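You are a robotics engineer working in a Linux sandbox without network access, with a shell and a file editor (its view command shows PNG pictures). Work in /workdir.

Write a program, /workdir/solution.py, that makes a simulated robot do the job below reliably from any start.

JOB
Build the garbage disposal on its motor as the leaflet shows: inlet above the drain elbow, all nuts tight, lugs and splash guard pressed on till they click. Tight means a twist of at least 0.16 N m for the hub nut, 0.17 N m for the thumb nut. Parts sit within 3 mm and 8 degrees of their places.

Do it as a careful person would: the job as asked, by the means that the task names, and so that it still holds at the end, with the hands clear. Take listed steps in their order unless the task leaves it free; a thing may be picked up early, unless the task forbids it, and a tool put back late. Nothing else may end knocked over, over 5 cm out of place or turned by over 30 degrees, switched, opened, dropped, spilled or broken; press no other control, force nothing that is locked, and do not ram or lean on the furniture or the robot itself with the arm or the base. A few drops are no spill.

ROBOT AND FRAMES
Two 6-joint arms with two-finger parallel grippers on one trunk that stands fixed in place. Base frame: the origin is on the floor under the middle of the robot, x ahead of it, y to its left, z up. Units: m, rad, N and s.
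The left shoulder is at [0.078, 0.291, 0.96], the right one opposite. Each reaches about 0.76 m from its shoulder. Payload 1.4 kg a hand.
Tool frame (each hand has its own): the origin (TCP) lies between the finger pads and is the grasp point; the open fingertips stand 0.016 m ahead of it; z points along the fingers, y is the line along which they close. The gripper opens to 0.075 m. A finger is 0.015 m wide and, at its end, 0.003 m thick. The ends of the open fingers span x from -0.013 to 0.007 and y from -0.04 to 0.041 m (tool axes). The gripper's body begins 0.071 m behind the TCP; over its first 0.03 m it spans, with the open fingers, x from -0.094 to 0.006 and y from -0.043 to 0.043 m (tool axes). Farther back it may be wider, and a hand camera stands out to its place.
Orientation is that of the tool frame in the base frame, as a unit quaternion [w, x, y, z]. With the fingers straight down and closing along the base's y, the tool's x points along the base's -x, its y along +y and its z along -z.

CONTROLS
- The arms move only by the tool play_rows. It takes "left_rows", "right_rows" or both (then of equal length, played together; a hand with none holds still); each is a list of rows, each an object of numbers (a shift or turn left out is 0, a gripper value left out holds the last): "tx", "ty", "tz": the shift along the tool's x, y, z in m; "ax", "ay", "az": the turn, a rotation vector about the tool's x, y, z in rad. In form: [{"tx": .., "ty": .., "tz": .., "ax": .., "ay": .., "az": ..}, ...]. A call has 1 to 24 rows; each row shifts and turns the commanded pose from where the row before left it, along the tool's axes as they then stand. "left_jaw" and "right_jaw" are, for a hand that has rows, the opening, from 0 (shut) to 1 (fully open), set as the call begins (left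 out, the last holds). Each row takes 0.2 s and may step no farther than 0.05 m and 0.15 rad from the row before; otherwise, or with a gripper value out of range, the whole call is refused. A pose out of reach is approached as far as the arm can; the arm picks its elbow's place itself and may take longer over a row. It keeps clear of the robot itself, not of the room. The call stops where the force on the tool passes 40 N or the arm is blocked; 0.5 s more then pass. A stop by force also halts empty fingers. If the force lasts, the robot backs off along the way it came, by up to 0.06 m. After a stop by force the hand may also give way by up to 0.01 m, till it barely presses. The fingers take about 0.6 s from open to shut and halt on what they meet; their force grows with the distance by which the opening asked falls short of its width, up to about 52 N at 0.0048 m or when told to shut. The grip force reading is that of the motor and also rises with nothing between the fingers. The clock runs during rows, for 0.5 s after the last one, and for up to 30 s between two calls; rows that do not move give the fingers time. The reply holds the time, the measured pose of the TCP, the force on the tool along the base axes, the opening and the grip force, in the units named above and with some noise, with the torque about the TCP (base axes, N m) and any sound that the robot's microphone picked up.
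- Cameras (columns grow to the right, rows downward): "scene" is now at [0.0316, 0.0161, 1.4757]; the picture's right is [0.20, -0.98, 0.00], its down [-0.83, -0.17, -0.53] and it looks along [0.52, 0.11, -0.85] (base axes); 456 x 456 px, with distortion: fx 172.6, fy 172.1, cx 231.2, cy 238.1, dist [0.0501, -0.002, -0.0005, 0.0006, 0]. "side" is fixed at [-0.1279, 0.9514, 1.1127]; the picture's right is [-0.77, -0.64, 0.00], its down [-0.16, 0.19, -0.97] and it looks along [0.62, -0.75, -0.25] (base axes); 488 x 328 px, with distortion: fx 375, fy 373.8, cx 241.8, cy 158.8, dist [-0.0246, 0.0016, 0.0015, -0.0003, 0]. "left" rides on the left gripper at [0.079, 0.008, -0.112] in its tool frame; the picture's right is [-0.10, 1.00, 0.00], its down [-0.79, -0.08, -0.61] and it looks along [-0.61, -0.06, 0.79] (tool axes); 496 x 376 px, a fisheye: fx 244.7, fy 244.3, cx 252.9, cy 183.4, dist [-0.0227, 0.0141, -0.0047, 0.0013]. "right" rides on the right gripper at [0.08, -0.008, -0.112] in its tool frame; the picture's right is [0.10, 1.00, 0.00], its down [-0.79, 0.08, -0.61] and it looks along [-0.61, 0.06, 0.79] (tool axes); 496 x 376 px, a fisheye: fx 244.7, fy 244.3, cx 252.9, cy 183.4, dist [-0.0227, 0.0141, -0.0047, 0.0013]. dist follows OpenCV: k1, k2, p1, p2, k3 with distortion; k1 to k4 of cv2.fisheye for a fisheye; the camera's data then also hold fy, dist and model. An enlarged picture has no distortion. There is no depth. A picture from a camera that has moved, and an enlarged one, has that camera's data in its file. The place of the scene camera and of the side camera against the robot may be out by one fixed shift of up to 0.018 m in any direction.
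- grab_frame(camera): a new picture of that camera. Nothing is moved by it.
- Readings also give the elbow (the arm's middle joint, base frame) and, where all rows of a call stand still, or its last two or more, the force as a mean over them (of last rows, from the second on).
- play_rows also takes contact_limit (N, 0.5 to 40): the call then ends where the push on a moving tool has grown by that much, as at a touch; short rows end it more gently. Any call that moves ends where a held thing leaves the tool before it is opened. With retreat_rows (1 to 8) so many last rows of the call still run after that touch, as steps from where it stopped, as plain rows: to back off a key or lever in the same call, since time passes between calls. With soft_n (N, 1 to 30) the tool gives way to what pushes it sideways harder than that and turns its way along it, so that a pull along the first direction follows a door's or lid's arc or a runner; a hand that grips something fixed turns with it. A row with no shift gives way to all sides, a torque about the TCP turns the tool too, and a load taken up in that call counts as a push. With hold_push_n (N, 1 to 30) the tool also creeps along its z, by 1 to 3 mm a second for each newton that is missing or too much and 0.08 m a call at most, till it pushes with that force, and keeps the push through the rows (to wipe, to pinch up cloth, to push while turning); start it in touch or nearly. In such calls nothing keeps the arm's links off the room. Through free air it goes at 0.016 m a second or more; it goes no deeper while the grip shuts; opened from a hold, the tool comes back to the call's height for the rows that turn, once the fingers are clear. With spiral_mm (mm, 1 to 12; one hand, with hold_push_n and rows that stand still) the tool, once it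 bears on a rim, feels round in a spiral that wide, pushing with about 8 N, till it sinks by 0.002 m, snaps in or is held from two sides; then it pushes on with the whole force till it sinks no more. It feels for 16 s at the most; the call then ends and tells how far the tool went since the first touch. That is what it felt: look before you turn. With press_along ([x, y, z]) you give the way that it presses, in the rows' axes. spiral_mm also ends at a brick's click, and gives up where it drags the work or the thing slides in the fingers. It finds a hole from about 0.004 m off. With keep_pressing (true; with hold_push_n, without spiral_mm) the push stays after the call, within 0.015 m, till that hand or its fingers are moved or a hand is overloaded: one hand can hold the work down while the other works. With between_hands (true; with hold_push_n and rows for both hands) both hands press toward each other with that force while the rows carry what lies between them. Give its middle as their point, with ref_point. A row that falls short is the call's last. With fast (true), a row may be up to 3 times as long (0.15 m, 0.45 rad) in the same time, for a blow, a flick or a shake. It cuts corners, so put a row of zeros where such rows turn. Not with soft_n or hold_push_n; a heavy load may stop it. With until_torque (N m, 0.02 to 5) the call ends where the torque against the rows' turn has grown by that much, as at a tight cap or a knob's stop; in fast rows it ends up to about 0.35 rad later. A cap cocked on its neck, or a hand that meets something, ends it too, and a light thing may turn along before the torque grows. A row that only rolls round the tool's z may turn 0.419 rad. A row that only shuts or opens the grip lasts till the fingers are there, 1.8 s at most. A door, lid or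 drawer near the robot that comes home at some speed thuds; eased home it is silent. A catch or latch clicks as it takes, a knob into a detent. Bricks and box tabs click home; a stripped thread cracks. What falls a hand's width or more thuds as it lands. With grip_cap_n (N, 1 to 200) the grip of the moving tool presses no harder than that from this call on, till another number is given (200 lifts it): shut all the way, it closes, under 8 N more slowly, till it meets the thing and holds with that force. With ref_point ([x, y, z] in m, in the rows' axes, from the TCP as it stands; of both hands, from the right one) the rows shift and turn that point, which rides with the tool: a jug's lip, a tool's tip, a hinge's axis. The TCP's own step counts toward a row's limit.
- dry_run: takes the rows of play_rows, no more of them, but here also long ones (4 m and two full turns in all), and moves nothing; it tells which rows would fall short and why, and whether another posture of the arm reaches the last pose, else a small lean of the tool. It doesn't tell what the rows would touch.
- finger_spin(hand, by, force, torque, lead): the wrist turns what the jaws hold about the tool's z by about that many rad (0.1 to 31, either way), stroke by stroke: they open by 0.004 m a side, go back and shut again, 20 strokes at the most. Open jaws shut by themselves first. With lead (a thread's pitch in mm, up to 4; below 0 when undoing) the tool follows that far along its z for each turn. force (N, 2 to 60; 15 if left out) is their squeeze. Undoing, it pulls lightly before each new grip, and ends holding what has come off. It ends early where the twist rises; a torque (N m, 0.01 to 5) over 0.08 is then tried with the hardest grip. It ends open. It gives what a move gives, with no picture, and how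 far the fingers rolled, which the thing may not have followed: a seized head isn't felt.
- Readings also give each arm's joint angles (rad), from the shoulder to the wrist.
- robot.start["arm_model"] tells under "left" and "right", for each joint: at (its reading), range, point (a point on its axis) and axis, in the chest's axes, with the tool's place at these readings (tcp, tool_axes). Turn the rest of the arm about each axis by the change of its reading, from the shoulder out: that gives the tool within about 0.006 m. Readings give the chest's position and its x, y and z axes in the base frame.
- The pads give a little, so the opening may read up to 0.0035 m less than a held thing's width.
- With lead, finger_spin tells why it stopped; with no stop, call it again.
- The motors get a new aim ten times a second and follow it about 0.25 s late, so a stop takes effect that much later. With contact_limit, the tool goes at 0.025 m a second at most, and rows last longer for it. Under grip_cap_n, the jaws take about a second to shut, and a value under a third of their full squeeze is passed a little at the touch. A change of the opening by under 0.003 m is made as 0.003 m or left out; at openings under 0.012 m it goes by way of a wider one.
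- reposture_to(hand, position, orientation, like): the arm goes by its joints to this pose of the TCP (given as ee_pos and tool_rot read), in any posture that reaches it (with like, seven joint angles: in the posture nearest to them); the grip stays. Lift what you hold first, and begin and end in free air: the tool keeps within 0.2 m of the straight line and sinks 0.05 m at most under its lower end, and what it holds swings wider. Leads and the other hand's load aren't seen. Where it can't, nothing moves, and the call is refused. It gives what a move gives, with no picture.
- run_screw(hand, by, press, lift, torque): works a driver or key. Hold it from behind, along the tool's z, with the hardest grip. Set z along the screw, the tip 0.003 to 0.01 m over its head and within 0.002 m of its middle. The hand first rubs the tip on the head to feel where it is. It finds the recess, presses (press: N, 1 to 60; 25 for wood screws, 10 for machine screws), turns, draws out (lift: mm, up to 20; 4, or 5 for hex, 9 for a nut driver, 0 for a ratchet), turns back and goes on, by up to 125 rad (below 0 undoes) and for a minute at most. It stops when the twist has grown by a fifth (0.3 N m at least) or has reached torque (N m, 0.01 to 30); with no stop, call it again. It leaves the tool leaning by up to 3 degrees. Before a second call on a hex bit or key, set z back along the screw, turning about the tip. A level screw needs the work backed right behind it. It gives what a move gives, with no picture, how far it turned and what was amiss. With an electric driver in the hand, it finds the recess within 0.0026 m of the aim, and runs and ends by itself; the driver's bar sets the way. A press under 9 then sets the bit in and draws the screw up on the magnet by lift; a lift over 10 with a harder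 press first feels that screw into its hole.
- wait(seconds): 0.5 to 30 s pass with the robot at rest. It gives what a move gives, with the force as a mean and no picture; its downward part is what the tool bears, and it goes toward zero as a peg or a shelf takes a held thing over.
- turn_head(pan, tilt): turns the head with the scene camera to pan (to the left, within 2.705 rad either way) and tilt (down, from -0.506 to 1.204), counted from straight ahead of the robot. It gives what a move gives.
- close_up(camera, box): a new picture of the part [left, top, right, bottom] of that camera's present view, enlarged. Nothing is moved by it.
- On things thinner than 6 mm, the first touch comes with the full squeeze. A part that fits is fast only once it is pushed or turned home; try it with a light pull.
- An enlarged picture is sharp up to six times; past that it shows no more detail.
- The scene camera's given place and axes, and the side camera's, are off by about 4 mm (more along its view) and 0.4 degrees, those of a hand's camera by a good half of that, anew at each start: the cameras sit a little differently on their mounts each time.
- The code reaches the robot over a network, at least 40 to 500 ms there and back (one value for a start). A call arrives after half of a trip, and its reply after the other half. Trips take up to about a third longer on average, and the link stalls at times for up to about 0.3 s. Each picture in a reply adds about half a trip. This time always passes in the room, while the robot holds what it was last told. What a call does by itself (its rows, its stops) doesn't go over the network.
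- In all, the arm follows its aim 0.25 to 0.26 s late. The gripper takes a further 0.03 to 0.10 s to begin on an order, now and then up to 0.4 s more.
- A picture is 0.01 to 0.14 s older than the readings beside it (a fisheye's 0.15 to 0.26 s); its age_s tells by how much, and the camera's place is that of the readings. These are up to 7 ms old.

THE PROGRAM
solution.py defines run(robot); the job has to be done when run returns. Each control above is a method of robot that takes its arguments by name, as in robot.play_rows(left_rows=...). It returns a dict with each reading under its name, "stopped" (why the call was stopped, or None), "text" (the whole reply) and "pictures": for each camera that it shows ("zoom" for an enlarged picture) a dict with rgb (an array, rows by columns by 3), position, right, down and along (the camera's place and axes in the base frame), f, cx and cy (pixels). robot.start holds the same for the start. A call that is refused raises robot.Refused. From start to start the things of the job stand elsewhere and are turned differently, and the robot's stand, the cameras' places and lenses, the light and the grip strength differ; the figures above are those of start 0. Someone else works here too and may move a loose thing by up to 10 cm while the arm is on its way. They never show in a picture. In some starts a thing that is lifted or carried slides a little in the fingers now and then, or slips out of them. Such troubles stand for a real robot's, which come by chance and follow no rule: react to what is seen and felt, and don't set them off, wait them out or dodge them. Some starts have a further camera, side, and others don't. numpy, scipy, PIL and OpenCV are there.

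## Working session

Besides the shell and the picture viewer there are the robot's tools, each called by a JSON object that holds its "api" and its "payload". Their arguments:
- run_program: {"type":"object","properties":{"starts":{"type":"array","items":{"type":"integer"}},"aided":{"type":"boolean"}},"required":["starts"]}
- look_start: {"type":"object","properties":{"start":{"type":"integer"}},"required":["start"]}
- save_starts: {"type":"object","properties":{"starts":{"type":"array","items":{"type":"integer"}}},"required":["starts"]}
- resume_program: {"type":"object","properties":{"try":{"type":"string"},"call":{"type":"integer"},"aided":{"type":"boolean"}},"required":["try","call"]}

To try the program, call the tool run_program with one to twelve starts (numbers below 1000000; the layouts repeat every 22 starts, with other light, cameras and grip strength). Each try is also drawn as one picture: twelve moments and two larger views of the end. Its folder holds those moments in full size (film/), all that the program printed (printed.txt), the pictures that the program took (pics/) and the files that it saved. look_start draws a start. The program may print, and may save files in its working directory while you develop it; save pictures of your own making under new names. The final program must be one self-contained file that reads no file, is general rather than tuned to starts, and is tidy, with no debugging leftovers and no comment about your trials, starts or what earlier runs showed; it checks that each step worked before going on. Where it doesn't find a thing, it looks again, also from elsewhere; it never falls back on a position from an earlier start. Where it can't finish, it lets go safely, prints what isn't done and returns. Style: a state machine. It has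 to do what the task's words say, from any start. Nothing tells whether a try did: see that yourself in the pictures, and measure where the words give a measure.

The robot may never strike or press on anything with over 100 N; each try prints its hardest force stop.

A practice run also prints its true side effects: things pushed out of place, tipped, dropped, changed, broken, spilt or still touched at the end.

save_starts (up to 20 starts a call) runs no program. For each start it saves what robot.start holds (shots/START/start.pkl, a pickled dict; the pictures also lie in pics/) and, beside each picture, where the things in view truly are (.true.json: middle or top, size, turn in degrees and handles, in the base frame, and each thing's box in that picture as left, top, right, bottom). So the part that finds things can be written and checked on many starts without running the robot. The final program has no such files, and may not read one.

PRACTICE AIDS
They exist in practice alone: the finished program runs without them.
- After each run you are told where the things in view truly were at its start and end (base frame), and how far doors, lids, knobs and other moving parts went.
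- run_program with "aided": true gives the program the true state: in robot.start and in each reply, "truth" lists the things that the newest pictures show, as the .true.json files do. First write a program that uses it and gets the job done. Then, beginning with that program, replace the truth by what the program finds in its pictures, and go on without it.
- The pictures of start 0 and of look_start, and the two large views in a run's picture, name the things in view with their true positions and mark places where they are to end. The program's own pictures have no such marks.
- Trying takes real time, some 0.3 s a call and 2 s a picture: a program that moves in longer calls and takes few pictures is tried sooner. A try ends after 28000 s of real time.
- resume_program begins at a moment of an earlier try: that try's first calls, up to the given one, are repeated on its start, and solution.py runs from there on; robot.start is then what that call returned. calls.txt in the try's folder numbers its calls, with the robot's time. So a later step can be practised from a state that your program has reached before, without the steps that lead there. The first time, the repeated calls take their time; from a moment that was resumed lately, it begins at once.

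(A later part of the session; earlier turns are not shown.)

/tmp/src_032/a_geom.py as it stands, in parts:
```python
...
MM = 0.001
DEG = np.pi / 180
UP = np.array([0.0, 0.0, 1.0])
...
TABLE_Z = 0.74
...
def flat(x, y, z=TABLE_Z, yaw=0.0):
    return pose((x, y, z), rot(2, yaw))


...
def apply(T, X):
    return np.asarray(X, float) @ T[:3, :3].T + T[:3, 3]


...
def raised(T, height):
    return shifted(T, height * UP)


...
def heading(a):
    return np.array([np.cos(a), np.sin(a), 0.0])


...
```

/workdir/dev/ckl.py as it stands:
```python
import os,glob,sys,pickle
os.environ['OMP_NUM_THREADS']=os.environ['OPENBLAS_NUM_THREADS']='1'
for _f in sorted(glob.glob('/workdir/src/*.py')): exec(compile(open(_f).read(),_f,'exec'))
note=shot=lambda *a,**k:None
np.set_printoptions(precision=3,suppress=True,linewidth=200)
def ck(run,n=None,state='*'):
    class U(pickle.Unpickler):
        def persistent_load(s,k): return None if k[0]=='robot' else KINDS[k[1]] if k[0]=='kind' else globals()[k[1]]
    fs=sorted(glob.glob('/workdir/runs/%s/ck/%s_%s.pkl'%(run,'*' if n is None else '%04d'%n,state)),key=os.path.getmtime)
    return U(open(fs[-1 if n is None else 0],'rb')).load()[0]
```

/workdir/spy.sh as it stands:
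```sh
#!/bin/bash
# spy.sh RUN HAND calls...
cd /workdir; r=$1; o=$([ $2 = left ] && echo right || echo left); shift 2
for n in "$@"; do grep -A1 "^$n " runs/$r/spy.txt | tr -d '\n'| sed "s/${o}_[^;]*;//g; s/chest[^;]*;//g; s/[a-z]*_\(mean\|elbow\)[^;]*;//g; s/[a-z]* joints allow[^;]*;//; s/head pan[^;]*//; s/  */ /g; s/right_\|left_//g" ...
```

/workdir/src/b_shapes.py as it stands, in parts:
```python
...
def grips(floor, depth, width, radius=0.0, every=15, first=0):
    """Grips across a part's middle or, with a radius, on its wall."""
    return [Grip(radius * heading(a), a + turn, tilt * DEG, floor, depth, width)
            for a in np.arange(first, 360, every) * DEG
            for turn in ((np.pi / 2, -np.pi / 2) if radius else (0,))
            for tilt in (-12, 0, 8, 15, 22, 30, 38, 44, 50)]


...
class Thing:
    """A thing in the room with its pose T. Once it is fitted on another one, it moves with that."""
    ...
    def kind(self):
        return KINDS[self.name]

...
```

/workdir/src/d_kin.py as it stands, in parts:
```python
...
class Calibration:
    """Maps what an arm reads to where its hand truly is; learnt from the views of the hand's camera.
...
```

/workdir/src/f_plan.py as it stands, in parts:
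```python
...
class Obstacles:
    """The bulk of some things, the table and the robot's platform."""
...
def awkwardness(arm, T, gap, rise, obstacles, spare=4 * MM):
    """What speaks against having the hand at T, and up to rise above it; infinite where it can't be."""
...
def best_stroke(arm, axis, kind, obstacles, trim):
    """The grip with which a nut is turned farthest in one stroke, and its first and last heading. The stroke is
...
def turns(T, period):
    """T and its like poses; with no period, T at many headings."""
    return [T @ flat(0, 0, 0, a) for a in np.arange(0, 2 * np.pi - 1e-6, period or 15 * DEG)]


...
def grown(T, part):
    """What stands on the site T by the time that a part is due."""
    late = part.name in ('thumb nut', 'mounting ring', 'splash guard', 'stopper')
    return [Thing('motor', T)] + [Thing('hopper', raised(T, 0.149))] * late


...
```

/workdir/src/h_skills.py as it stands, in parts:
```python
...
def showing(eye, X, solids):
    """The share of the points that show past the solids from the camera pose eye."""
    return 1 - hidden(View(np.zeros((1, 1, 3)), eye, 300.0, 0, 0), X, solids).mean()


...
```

View /workdir/view/a.jpg

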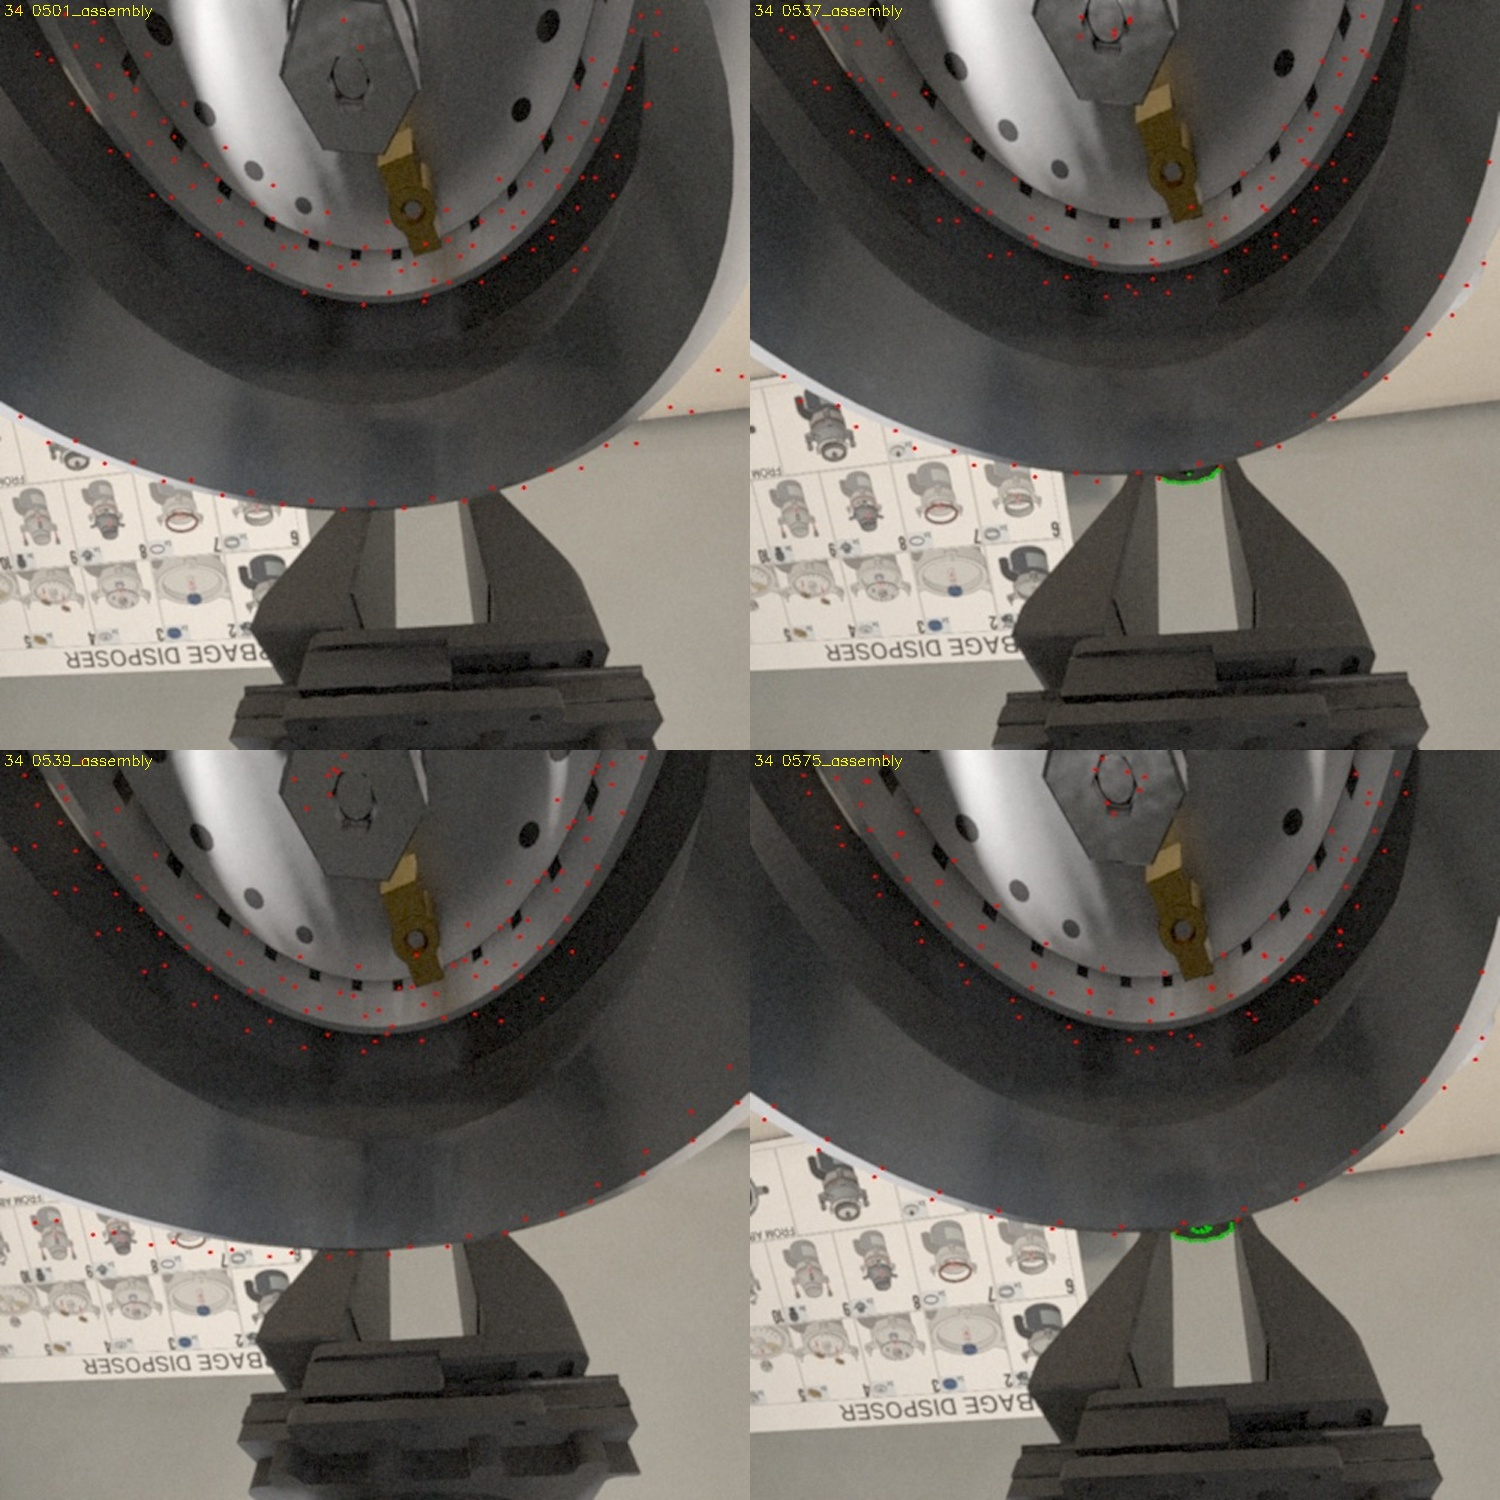

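```bash
cd /workdir; cat > dev/t_ear.py <<'E'
exec(open('dev/ckl.py').read())
j=ck('046_start34',None,'choose'); arm=j.arms[0]; arm.model=Calibration(1); arm.trusted=True
nut=Thing('thumb nut',np.eye(4))
print('r_ear: angle -> stroke/tilt/placing cost/shown')
for r in (.42,.45,.47,.49,.50,.51,.52,.53):
    row=[]
    for ang in (0,15,30,45,60,90):
        p=arm.base*(1,1,0)+(r,0,TABLE_Z); c=p-.094*heading(ang*DEG)
        M=flat(*c,ang*DEG-60*DEG); th=grown(M,nut); ob=Obstacles(th)
        axis=p+.155*UP
        g,f,l=best_stroke(arm,axis,nut.kind,ob,0)
        opts=[(awkwardness(arm,T@gr.T,.03,.019,ob,8*MM)+abs(gr.tilt-12*DEG),gr,T) for gr in nut.kind.grips[:9] for T in turns(raised(flat(*axis),.006),10*DEG)]
        c,gr,T=min(opts,key=lambda o:o[0])
        eye=raised(T@gr.T,.008)@arm.mount
        sh=showing(eye,apply(T,nut.kind.points),[t.solid for t in th])
        row.append('%3d: %.1f/%2.0f/%4.1f/%.1f'%(ang,f-l,g.tilt/DEG if g else 0,c,sh))
    print(r,' | '.join(row))
E
python3 dev/t_ear.py
```

```text
r_ear: angle -> stroke/tilt/placing cost/shown
0.42   0: 3.5/ 0/ 0.4/1.0 |  15: 3.5/ 0/ 0.2/1.0 |  30: 3.5/ 0/ 0.4/1.0 |  45: 3.5/15/ 0.2/1.0 |  60: 3.5/15/ 0.2/1.0 |  90: 3.5/15/ 0.2/1.0
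0.45   0: 3.5/ 8/ 0.8/1.0 |  15: 3.5/ 8/ 0.6/1.0 |  30: 3.5/ 8/ 0.5/1.0 |  45: 3.4/15/ 0.3/1.0 |  60: 3.4/15/ 0.3/1.0 |  90: 3.4/15/ 0.2/1.0
0.47   0: 2.8/15/ 1.5/1.0 |  15: 2.8/15/ 1.2/1.0 |  30: 2.8/15/ 0.7/1.0 |  45: 2.8/15/ 0.4/1.0 |  60: 2.8/15/ 0.4/1.0 |  90: 2.8/15/ 0.3/1.0
0.49   0: 2.2/15/ 2.8/1.0 |  15: 2.2/15/ 1.4/1.0 |  30: 2.2/15/ 0.8/1.0 |  45: 2.2/15/ 0.6/1.0 |  60: 2.2/15/ 0.5/1.0 |  90: 2.2/15/ 0.3/1.0
0.5   0: 1.2/15/ 3.2/1.0 |  15: 1.2/15/ 1.6/1.0 |  30: 1.2/15/ 0.9/1.0 |  45: 1.2/15/ 0.7/1.0 |  60: 1.2/15/ 0.5/1.0 |  90: 1.6/30/ 0.4/1.0
0.51   0: 1.2/22/ 3.9/1.0 |  15: 1.2/22/ 1.9/1.0 |  30: 1.0/22/ 1.1/1.0 |  45: 0.7/22/ 0.8/1.0 |  60: 1.0/30/ 0.5/1.0 |  90: 1.5/30/ 0.4/1.0
0.52   0: 1.2/22/ 4.8/1.0 |  15: 1.0/22/ 2.4/1.0 |  30: 0.8/22/ 1.2/1.0 |  45: 0.7/38/ 0.8/1.0 |  60: 1.0/38/ 0.5/1.0 |  90: 1.5/38/ 0.4/1.0
0.53   0: 0.8/22/ 6.1/0.0 |  15: 0.7/22/ 2.5/1.0 |  30: 0.7/30/ 1.3/1.0 |  45: 0.6/38/ 0.9/1.0 |  60: 0.9/38/ 0.6/1.0 |  90: 1.4/38/ 0.5/1.0
```

```bash
cd /workdir; grep -n "" runs/046_start31/log.txt | sed -n '/wrench left 15 1.9/,/wrench left .* 1.5/p' | cut -d: -f2- | cut -c1-150 | grep -v "still there" | head -60; grep "tow \|drawn" runs/046_start3[15]/log.txt | cut -c1-200
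```

```text
483 830 wrench left 15 1.9
484 833 travel left 6 (545.1 358.2 961.2 y-51 l165.0) [-24.4 -2.3 -4.1 | -0.7 6.5 0.2]
484 833 RESTART
486 835 assembly 0.641 226 [-1.1 -0.2 1.5 | 0.2 0.0 -0.2]
487 837    arrive [-7.0 -0.8 -1.7 | 0.0 1.1 0.0]
488 839    arrive [-1.4 -0.4 -5.0 | 0.0 0.6 -0.0]
489 841    arrive [5.8 0.6 2.4 | -0.0 -1.7 -0.0]
490 843    arrive [4.1 1.1 1.2 | 0.3 -1.3 0.1]
491 845 == run_down thumb nut real 1900 cpu 110
492 847 SETBACK the hand strays from the thumb nut
492 847 == recover thumb nut real 1907 cpu 110
494 849 == review thumb nut real 1911 cpu 110
495 851 travel left 14 (80.5 476.9 999.5 y-70 l179.4) [-418.7 91.5 -4.5 | -13.7 5.3 21.3]
495 851 RESTART
497 855 motor 0.705 302 [-0.4 -0.0 0.4 | 0.2 0.1 0.1]
509 855 survey []
509 855 == choose thumb nut real 1937 cpu 113
509 855 == revisit thumb nut real 1937 cpu 113
510 866 travel left 16 (547.0 355.3 988.6 y6 l145.6) [7.9 -0.2 -2.8 | 0.2 -1.0 0.0]
510 866 == inspect thumb nut real 1944 cpu 114
511 866 assembly 0.547 203 [-2.6 -0.3 0.6 | 0.1 0.8 -0.5]
511 866 part thumb nut 0.652 362 [2.8 0.1 5.1 | 0.2 -0.2 15.5]
511 866 == screw thumb nut real 1946 cpu 114
511 866 wrench left 15 1.5
runs/046_start31/log.txt:43 62 tow left 126 (591.7 261.1 740.0 y-171 l0.0) (477.1 294.7 740.0 y-131 l0.0) ['seal', 'lug']
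runs/046_start31/log.txt:61 96 tow left 126 (591.7 261.1 740.0 y-171 l0.0) (477.1 294.7 740.0 y-131 l0.0) ['lug']
runs/046_start31/log.txt:77 119 tow left 126 (591.7 261.1 740.0 y-171 l0.0) (477.1 294.7 740.0 y-131 l0.0) []
runs/046_start31/log.txt:93 146 drawn [3.6 -9.6 0.0 | 0.0 0.0 -1.5] [13.0 -0.4 -13.8]
runs/046_start31/log.txt:99 155 tow None None (483.6 286.1 740.0 y-133 l0.0) (483.6 286.1 740.0 y-133 l0.0) []
runs/046_start35/log.txt:28 57 tow left 141 (621.8 88.0 740.0 y170 l0.0) (426.5 243.5 740.0 y-150 l0.0) ['hopper', 'grind ring']
runs/046_start35/log.txt:52 88 tow left 141 (622.7 88.4 740.0 y170 l0.0) (487.4 319.4 740.0 y-177 l0.0) ['hopper']
runs/046_start35/log.txt:52 88 tow right 141 (622.7 88.4 740.0 y170 l0.0) (429.9 -141.5 740.0 y170 l0.0) ['turntable', 'stopper', 'thumb nut']
runs/046_start35/log.txt:69 128 tow right 141 (622.7 88.4 740.0 y170 l0.0) (429.9 -141.5 740.0 y170 l0.0) ['turntable', 'stopper']
runs/046_start35/log.txt:85 155 tow right 141 (622.7 88.4 740.0 y170 l0.0) (429.9 -141.5 740.0 y170 l0.0) ['turntable']
runs/046_start35/log.txt:105 192 tow right 141 (622.7 88.4 740.0 y170 l0.0) (429.9 -141.5 740.0 y170 l0.0) []
runs/046_start35/log.txt:134 233 tow right 126 (574.2 31.4 740.0 y167 l0.0) (409.4 -143.1 740.0 y167 l0.0) []
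runs/046_start35/log.txt:153 277 drawn [-1.3 0.3 0.0 | 0.0 0.0 -1.1] [8.1 6.6 -13.4]
runs/046_start35/log.txt:159 287 tow None None (410.6 -139.7 740.0 y166 l0.0) (410.6 -139.7 740.0 y166 l0.0) []
```

```bash
cd /workdir; sed -n '/^478 /,/^484 /p' runs/046_start31/log.txt | cut -c1-160; ./spy.sh 046_start31 left 480 481 482 484 485 487 488 489 490 491 492 493 494 495 496; grep -E "^(484|492|495)\b" runs/046_start31/calls.txt | cut -c1-300; grep -A1 -E "^(484|492|495) " runs/046_start31/spy.txt | grep -o "head pan.*" | cut -c1-600
```

```text
478 824 hold thumb nut 1 0.617 376 1 [-0.0 -0.1 0.1 | 0.0 0.1 -0.1]
479 826   sink to 1 [2.2 -1.1 5.7 | -0.1 -0.7 -0.2] [4.3 1.4 2.5]
480 828   turn 0.388 [1.6 -1.4 0.3 | 0.2 -0.8 -0.0] 0.024 0.09 True
482 830 == inspect thumb nut real 1877 cpu 109
483 830 assembly 0.712 228 [-1.7 1.9 0.6 | -0.5 0.0 0.6]
483 830 part thumb nut 0.581 413 [1.4 -0.6 5.6 | 1.1 0.4 26.7]
483 830 == screw thumb nut real 1879 cpu 109
483 830 wrench left 15 1.9
484 833 travel left 6 (545.1 358.2 961.2 y-51 l165.0) [-24.4 -2.3 -4.1 | -0.7 6.5 0.2]
480 play_rows {'rows': 4, 'fast': True, 'grip_cap_n': 25, 'jaw': 0.0} t: 827.6; ee_pos: [0.5484, 0.3558, 0.9368]; tool_rot: [0.238, 0.526, 0.805, -0.139]; force: [2.7, -0.1, 1.7]; ft_torque: [-0.03, 0.14, 0.09]; finger_gap: 0.024; finger_force: 25.4; joint angles: [-0.213, 0.822, 0.0, 0.85, 1.316, 1.033, -1.328]; 

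481 play_rows {'rows': 1, 'grip_cap_n': 200.0, 'jaw': 0.4066666666666667} t: 828.7; ee_pos: [0.5479, 0.3566, 0.936]; tool_rot: [0.236, 0.527, 0.804, -0.14]; force: [-4.7, -2.3, -1.0]; ft_torque: [0.01, -0.01, 0.05]; finger_gap: 0.0299; finger_force: 0.1; joint angles: [-0.215, 0.827, 0.0, 0.845, 1.323, 1.033, -1.333]; 

482 play_rows {'rows': 4} t: 830.4; ee_pos: [0.5689, 0.3612, 0.9813]; tool_rot: [0.27, 0.537, 0.793, -0.105]; force: [-14.6, -5.1, -5.4]; ft_torque: [0.05, -0.1, 0.05]; finger_gap: 0.0299; finger_force: 0.0; joint angles: [-0.215, 0.895, 0.0, 0.552, 1.447, 1.033, -1.337]; 

484 play_rows {'rows': 7, 'jaw': 0.48} t: 833.4; ee_pos: [0.5738, 0.3551, 0.9674]; tool_rot: [0.186, 0.415, 0.89, -0.03]; force: [9.2, 1.0, 0.8]; ft_torque: [0.01, -0.33, 0.0]; finger_gap: 0.0361; finger_force: 0.0; joint angles: [-0.117, 0.983, 0.0, 0.414, 1.452, 1.325, -0.953]; 

485 play_rows {'rows': 2} t: 834.7; ee_pos: [0.5526, 0.3529, 0.9629]; tool_rot: [0.154, 0.412, 0.897, -0.048]; force: [7.9, 1.8, 2.0]; ft_torque: [-0.08, -0.23, -0.08]; finger_gap: 0.0361; finger_force: 0.0; joint angles: [-0.117, 0.934, 0.0, 0.513, 1.478, 1.33, -0.951]; 

487 play_rows {'rows': 6} t: 837.1; ee_pos: [0.541, 0.3513, 0.952]; tool_rot: [0.129, 0.409, 0.901, -0.064]; force: [-4.5, -0.7, -2.2]; ft_torque: [0.01, -0.28, 0.02]; finger_gap: 0.0361; finger_force: 0.1; joint angles: [-0.117, 0.927, 0.0, 0.567, 1.491, 1.328, -0.949]; 

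488 play_rows {'rows': 6} t: 838.9; ee_pos: [0.5466, 0.3518, 0.9488]; tool_rot: [0.133, 0.41, 0.9, -0.062]; force: [3.1, 0.1, -0.4]; ft_torque: [-0.02, -0.23, 0.01]; finger_gap: 0.0361; finger_force: 0.1; joint angles: [-0.117, 0.948, 0.0, 0.541, 1.485, 1.326, -0.953]; 

489 play_rows {'rows': 6} t: 840.8; ee_pos: [0.554, 0.3529, 0.9565]; tool_rot: [0.151, 0.411, 0.897, -0.054]; force: [-5.7, -0.8, -2.7]; ft_torque: [0.06, -0.36, -0.03]; finger_gap: 0.0361; finger_force: 0.0; joint angles: [-0.119, 0.953, 0.0, 0.504, 1.478, 1.321, -0.953]; 

490 play_rows {'rows': 6} t: 842.7; ee_pos: [0.5522, 0.3534, 0.9552]; tool_rot: [0.147, 0.41, 0.898, -0.053]; force: [-4.0, 0.6, -2.9]; ft_torque: [0.04, -0.34, -0.01]; finger_gap: 0.0361; finger_force: 0.0; joint angles: [-0.119, 0.949, 0.0, 0.515, 1.478, 1.328, -0.951]; 

491 play_rows {'rows': 7} t: 844.8; ee_pos: [0.5398, 0.3528, 0.9355]; tool_rot: [0.12, 0.411, 0.901, -0.068]; force: [7.3, 0.6, 1.0]; ft_torque: [-0.03, 0.07, -0.02]; finger_gap: 0.0363; finger_force: 0.8; joint angles: [-0.119, 0.913, 0.0, 0.661, 1.429, 1.33, -0.956]; 

492 play_rows {'rows': 7, 'fast': True, 'jaw': 0.48} t: 847.1; ee_pos: [0.5304, 0.3372, 0.9374]; tool_rot: [0.085, -0.493, 0.865, 0.051]; force: [-18.9, -1.1, -4.3]; ft_torque: [0.0, -0.13, -0.1]; finger_gap: 0.0361; finger_force: 0.0; joint angles: [-0.096, 0.883, 0.0, 0.709, 1.435, 1.735, 0.93]; 

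493 play_rows {'rows': 1, 'grip_cap_n': 200.0, 'jaw': 0.6413333333333334} t: 848.2; ee_pos: [0.5314, 0.3392, 0.9379]; tool_rot: [0.086, -0.494, 0.864, 0.051]; force: [-4.9, -0.5, -1.4]; ft_torque: [-0.12, 0.04, -0.03]; finger_gap: 0.048; finger_force: 0.1; joint angles: [-0.099, 0.887, 0.0, 0.698, 1.44, 1.733, 0.93]; 

494 play_rows {'rows': 3} t: 849.4; ee_pos: [0.5345, 0.3404, 0.9681]; tool_rot: [0.115, -0.495, 0.86, 0.041]; force: [-5.1, 0.1, -3.4]; ft_torque: [-0.03, -0.09, 0.01]; finger_gap: 0.048; finger_force: 0.0; joint angles: [-0.099, 0.853, 0.0, 0.639, 1.47, 1.74, 0.932]; 

495 play_rows {'rows': 18} t: 850.8; ee_pos: [0.5062, 0.3797, 1.005]; tool_rot: [0.124, -0.509, 0.851, 0.046]; force: [-1.5, -0.2, -1.4]; ft_torque: [0.04, -0.15, 0.0]; finger_gap: 0.048; finger_force: 0.0; joint angles: [-0.187, 0.738, 0.0, 0.691, 1.51, 1.742, 0.871]; left hand out of reach, approached as far as the arm can: row 3 (row 3: joint 4 at its end (1 is at the shoulder); short by 0.008 m and 0.017 rad); 

496 play_rows {'rows': 19} t: 855.2; ee_pos: [0.0762, 0.4783, 1.0082]; tool_rot: [0.009, -0.663, 0.749, 0.02]; force: [1.2, -1.6, -2.8]; ft_torque: [0.1, 0.02, 0.05]; finger_gap: 0.048; finger_force: 0.1; joint angles: [-1.459, -0.216, 0.0, 1.899, 1.419, 1.59, -0.01]; 

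484 833.4 s play_rows
492 847.1 s play_rows
495 850.8 s play_rows
head pan, tilt: [0.251, 1.021]
head pan, tilt: [0.251, 1.021]
head pan, tilt: [0.251, 1.021]
```

```bash
cd /workdir; sed -n '/^105 /,/^270 /p' runs/046_start35/log.txt | grep -v "still there\|cand\|==" | cut -c1-150 | head -120
```

```text
105 192 sight turntable 0.861 610 [1.1 -0.3 0.0 | 0.1 0.1 -0.0]
105 192 tow right 141 (622.7 88.4 740.0 y170 l0.0) (429.9 -141.5 740.0 y170 l0.0) []
106 198 travel right 18 (554.5 12.7 946.4 y25 l136.0) [0.4 0.3 -16.4 | -3.1 1.9 0.1]
106 198 RESTART
108 200 self right 0.762 356 [0.2 -2.8 2.6 | 0.1 -0.7 0.1]
109 200 sight motor 0.782 504 [-1.8 1.4 -1.5 | -0.2 0.1 -0.3]
109 200 face motor 138 -60.5 -10.5
110 204    arrive [-0.2 0.2 -4.9 | -0.1 0.5 0.1]
111 206    arrive [-1.7 1.0 -4.2 | -0.4 0.3 0.1]
112 208    arrive [-0.4 -0.1 -1.8 | -0.1 0.3 -0.1]
113 210 at grasp [0.6 -0.4 2.6 | 0.2 -0.3 0.0]
114 212    arrive [-1.3 -1.5 -0.6 | 0.0 0.1 0.1]
115 214 gap 0.0174 [-3.1 -2.7 0.2 | -0.4 0.3 -0.0]
116 217   leg 6 15 0.0921 [2.5 -1.9 3.5 | 0.2 0.1 -0.4] [1.9 4.1 -15.1]
117 218   leg 6.02 15 0.087 [10.2 9.4 2.6 | 1.8 -2.0 -0.1] [11.7 10.6 -15.2]
118 220   leg 7.81 15 0.0742 [6.3 7.3 2.7 | 1.2 -1.1 0.0] [8.6 8.3 -14.4]
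119 222   leg 9.06 15 0.0646 [2.9 4.2 2.8 | 0.7 -0.4 0.0] [10.0 9.4 -12.9]
120 223   leg 9.72 15 0.0591 [0.7 4.5 2.5 | 0.7 0.1 0.1] [7.2 8.4 -13.9]
121 226 STOPPED stopped in row 3 (right hand): the held thing left the tool; the commanded pose is now the measured one
121 226 SETBACK the right arm stopped in row 3 (right hand): the held thing left the tool; the commanded pose is now the measured one
124 233 travel right 15 (134.5 -470.6 1001.8 y-85 l173.7) [-2.5 1.4 -1.5 | 0.8 0.4 0.5]
125 233 motor 0.13 500 [32.9 3.8 0.0 | -0.0 0.0 0.7]
125 233 motor 0.822 496 [-48.5 -57.0 -1.0 | 0.1 0.1 -3.4]
134 233 survey []
134 233 tow right 126 (574.2 31.4 740.0 y167 l0.0) (409.4 -143.1 740.0 y167 l0.0) []
135 248 travel right 17 (509.8 -36.8 947.4 y47 l150.0) [-0.7 2.5 -0.9 | 0.3 -0.1 0.4]
136 248 self right 0.776 429 [0.1 -1.2 0.9 | -0.2 -0.1 0.0]
137 248 sight motor 0.806 475 [-1.0 1.0 -0.1 | 0.1 0.2 -0.2]
137 248 face motor 218 -104 -10.5
138 252    arrive [1.0 -1.1 -0.8 | -0.4 0.2 -0.3]
139 254 at grasp [-0.2 0.1 1.2 | -0.1 -0.2 0.2]
140 256 gap 0.0221 [0.1 -0.4 1.0 | -0.1 -0.5 0.1]
141 258   leg 6 15 0.0558 [1.1 -1.2 2.1 | 0.3 -0.2 -0.3] [4.3 3.7 -13.3]
142 259   leg 5.98 15 0.0528 [11.8 10.4 2.2 | 2.3 -2.3 -0.6] [11.5 9.3 -15.2]
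143 261   leg 8.02 15 0.044 [7.1 6.1 1.6 | 1.4 -1.2 -0.7] [9.3 8.0 -13.7]
144 263   leg 9.23 15 0.0392 [4.5 2.9 1.0 | 0.9 -0.6 -0.4] [8.6 7.8 -14.3]
145 265   leg 9.91 15 0.0349 [1.5 0.3 1.1 | 0.2 0.0 -0.5] [10.1 8.1 -13.7]
146 266   leg 10.1 15 0.0339 [2.0 1.4 1.0 | 0.5 -0.3 -0.7] [10.2 8.7 -14.7]
147 268   leg 10.4 15 0.0313 [0.1 -0.2 0.8 | 0.3 0.0 -0.7] [9.8 7.9 -14.3]
148 270   leg 10.4 15 0.0296 [-0.2 -0.5 0.4 | 0.4 -0.0 -0.8] [9.7 9.3 -13.0]
149 271   leg 10.3 15 0.0288 [-0.1 0.4 0.1 | 0.5 -0.1 -0.9] [1.0 4.7 -14.6]
150 273   leg 10.3 15 0.0269 [-0.4 -0.4 0.6 | 0.0 0.4 -0.5] [11.6 7.8 -12.9]
151 274   leg 10.3 15 0.0262 [-0.2 0.2 0.3 | 0.1 0.3 -0.6] [7.5 7.5 -13.4]
152 276   leg 10.3 15 0.0249 [-1.1 0.6 0.3 | 0.1 0.3 -0.9] [7.5 7.6 -13.6]
153 277   leg 10.2 15 0.0238 [-1.5 0.8 0.3 | 0.1 0.3 -0.9] [8.1 6.6 -13.4]
153 277 drawn [-1.3 0.3 0.0 | 0.0 0.0 -1.1] [8.1 6.6 -13.4]
157 282 sight motor 0.792 480 [0.7 3.2 -0.3 | -0.0 0.2 0.4]
157 282 face motor 296 -148 -10.5
158 287 travel right 16 (134.5 -470.5 1001.7 y-85 l173.7) [0.0 -3.5 1.7 | -0.3 0.2 -0.2]
159 287 motor 0.821 509 [1.9 -0.2 -1.0 | 0.0 0.2 0.2]
159 287 tow None None (410.6 -139.7 740.0 y166 l0.0) (410.6 -139.7 740.0 y166 l0.0) []
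159 287 plan seal 1.83 right 30 1.8 True
161 297 travel right 29 (381.9 94.1 792.4 y120 l150.0) [-0.6 0.8 -1.2 | -0.1 0.6 0.5]
162 297 self right 0.658 438 [-1.5 1.3 0.1 | 0.1 -0.0 0.3]
163 297 sight seal 0.83 735 [3.0 -5.4 0.2 | 0.2 0.1 -0.2]
164 301    arrive [1.0 -1.6 -2.2 | 0.1 0.0 -0.2]
165 303    arrive [-2.0 0.6 -0.2 | -0.3 -0.1 0.1]
166 305 at grasp [0.2 1.1 2.1 | 0.2 -0.1 0.1]
167 307    arrive [-0.3 -0.2 -0.8 | 0.0 0.2 0.0]
168 310 gap 0.0266 [0.8 0.5 0.3 | 0.3 -0.0 0.1]
170 312 hold seal 0.964 0.817 646 1 [-1.1 0.1 0.5 | -0.4 0.2 -0.7]
171 319 travel right 22 (403.3 -141.9 937.0 y16 l149.6) [2.0 -1.9 -3.3 | -0.0 0.1 -0.4]
172 319 self right 0.766 347 [2.2 2.5 -0.5 | 0.1 0.2 0.2]
173 319 hold seal 0.964 0.801 642 1 [0.1 0.0 -0.1 | -0.1 -0.0 -0.1]
174 319 assembly 0.725 397 [-0.5 0.4 -0.7 | -0.0 0.2 -0.2]
174 319 miss [1.3 -1.9 -15.1 | -0.1 0.3 0.0]
176 324 assembly 0.728 394 [-1.0 0.3 -0.6 | 0.1 0.4 -0.2]
176 324 miss [0.7 -0.9 -2.6 | -0.0 0.1 0.0]
178 327 assembly 0.716 394 [-0.9 0.9 -0.5 | 0.1 0.3 -0.1]
178 327 miss [0.2 0.4 -0.1 | 0.1 0.0 -0.0]
179 327 hold seal 0.964 0.743 637 1 [-0.1 0.0 0.1 | -0.0 0.0 0.0]
180 331   sink to 26 [1.6 -0.1 27.8 | -0.0 -0.2 0.0] [0.1 0.2 0.0]
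181 333   sink to 14 [2.4 2.0 21.4 | 0.5 -0.8 0.0] [-4.4 -2.5 1.7]
185 336 assembly 0.701 401 [-0.6 0.1 -0.4 | -0.0 0.4 -0.2]
185 336 part seal 0.842 204 [-0.7 -0.4 20.0 | -6.2 16.3 3.4]
186 340 travel right 7 (412.0 -137.1 927.1 y71 l174.3) [-1.2 0.3 -0.1 | 0.4 0.7 -0.4]
187 340 assembly 0.794 473 [-0.4 0.4 -0.3 | 0.2 0.2 -0.2]
187 340 part seal 0.84 249 [-0.4 -0.1 19.8 | -5.8 16.1 0.2]
188 343 travel right 7 (412.0 -137.1 927.1 y25 l174.3) [-1.5 0.9 -0.3 | -0.2 0.1 0.3]
189 343 assembly 0.732 456 [-1.5 1.9 -0.2 | 0.2 0.3 0.2]
189 343 part seal 0.869 239 [-0.1 -0.1 19.4 | -6.7 16.0 -0.6]
189 343 SETBACK the seal sits badly
192 351 travel right 12 (134.3 -471.5 1001.8 y-85 l173.8) [-2.5 -0.2 -1.7 | 0.0 0.4 0.3]
193 351 motor 0.804 506 [0.1 -0.1 -1.1 | 0.1 0.2 0.0]
202 351 survey []
202 351 plan seal 0.578 right 22 0.6 True
203 362 travel right 13 (411.4 -138.7 938.4 y-28 l174.9) [-1.0 0.7 -2.6 | -0.2 0.3 0.0]
204 362 self right 0.723 341 [1.7 -0.9 0.2 | 0.2 -0.1 -0.0]
205 362 sight seal 0.856 669 [-1.5 1.1 0.4 | -0.1 0.5 -0.3]
206 366    arrive [1.0 0.7 0.4 | 0.1 -0.2 0.0]
207 368 at grasp [-0.9 -0.5 -1.8 | -0.2 0.1 -0.1]
208 371 gap 0.0271 [-0.5 -0.9 -1.9 | -0.3 0.1 0.0]
210 373 hold seal 1 0.833 663 1 [-0.2 0.0 0.0 | 0.2 -0.1 -0.3]
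211 376 travel right 4 (405.8 -141.2 934.9 y16 l158.3) [-0.6 0.4 2.3 | 0.1 -0.3 0.0]
212 376 self right 0.673 360 [2.0 -1.3 -0.6 | 0.3 0.0 0.2]
213 376 hold seal 1 0.764 663 1 [0.1 0.0 -0.2 | -0.2 0.0 -0.4]
214 376 assembly 0.733 412 [-0.9 1.1 -0.3 | 0.3 -0.2 0.0]
214 376 miss [-1.4 1.8 -9.1 | 0.3 -0.6 -0.0]
216 381 assembly 0.725 413 [-0.9 1.4 -0.5 | 0.2 -0.2 -0.0]
216 381 miss [0.1 0.5 0.6 | -0.1 -0.1 -0.0]
218 383 assembly 0.726 422 [-1.1 1.4 -0.4 | 0.1 -0.2 0.1]
218 383 miss [0.9 -0.1 0.7 | -0.0 -0.1 -0.0]
220 386 assembly 0.719 417 [-0.9 0.9 -0.1 | -0.3 0.1 -0.2]
220 386 miss [-0.2 -0.2 0.9 | -0.4 0.2 -0.0]
221 386 hold seal 1 0.736 663 1 [-0.0 -0.0 0.1 | -0.2 0.0 -0.4]
222 390   sink to 26 [0.7 0.2 28.1 | 0.0 -0.2 0.0] [7.7 2.8 1.6]
223 393   sink to 14 [1.4 0.2 23.2 | 0.4 -0.6 -0.2] [1.7 0.9 4.6]
224 395   sink to 11 [1.9 -0.6 22.8 | 0.4 -0.8 -0.0] [-1.7 0.3 5.4]
228 398 assembly 0.704 407 [-1.1 1.4 -0.2 | 0.1 -0.3 0.1]
228 398 part seal 0.785 216 [-0.1 0.3 19.3 | -0.5 16.8 -4.5]
229 402 travel right 6 (411.2 -138.5 928.9 y71 l174.3) [0.2 0.3 -2.1 | 0.3 0.4 -0.6]
230 402 assembly 0.783 476 [-0.1 0.2 -0.7 | 0.2 0.2 -0.1]
230 402 part seal 0.83 247 [-0.2 0.2 19.8 | 1.3 16.7 1.9]
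231 405 travel right 7 (411.2 -138.5 928.9 y25 l174.3) [-1.2 0.8 -2.4 | -0.3 0.3 0.4]
232 405 assembly 0.745 458 [-0.8 1.8 -0.8 | 0.2 0.2 0.1]
232 405 part seal 0.88 248 [-0.2 0.3 19.8 | 0.0 16.7 0.3]
232 405 SETBACK the seal sits badly
235 413 travel right 12 (134.8 -472.6 1001.6 y-84 l173.8) [-1.2 -2.1 -3.7 | -0.1 0.3 0.1]
236 413 motor 0.809 508 [0.1 0.0 -1.1 | 0.1 0.2 -0.0]
245 413 survey []
```

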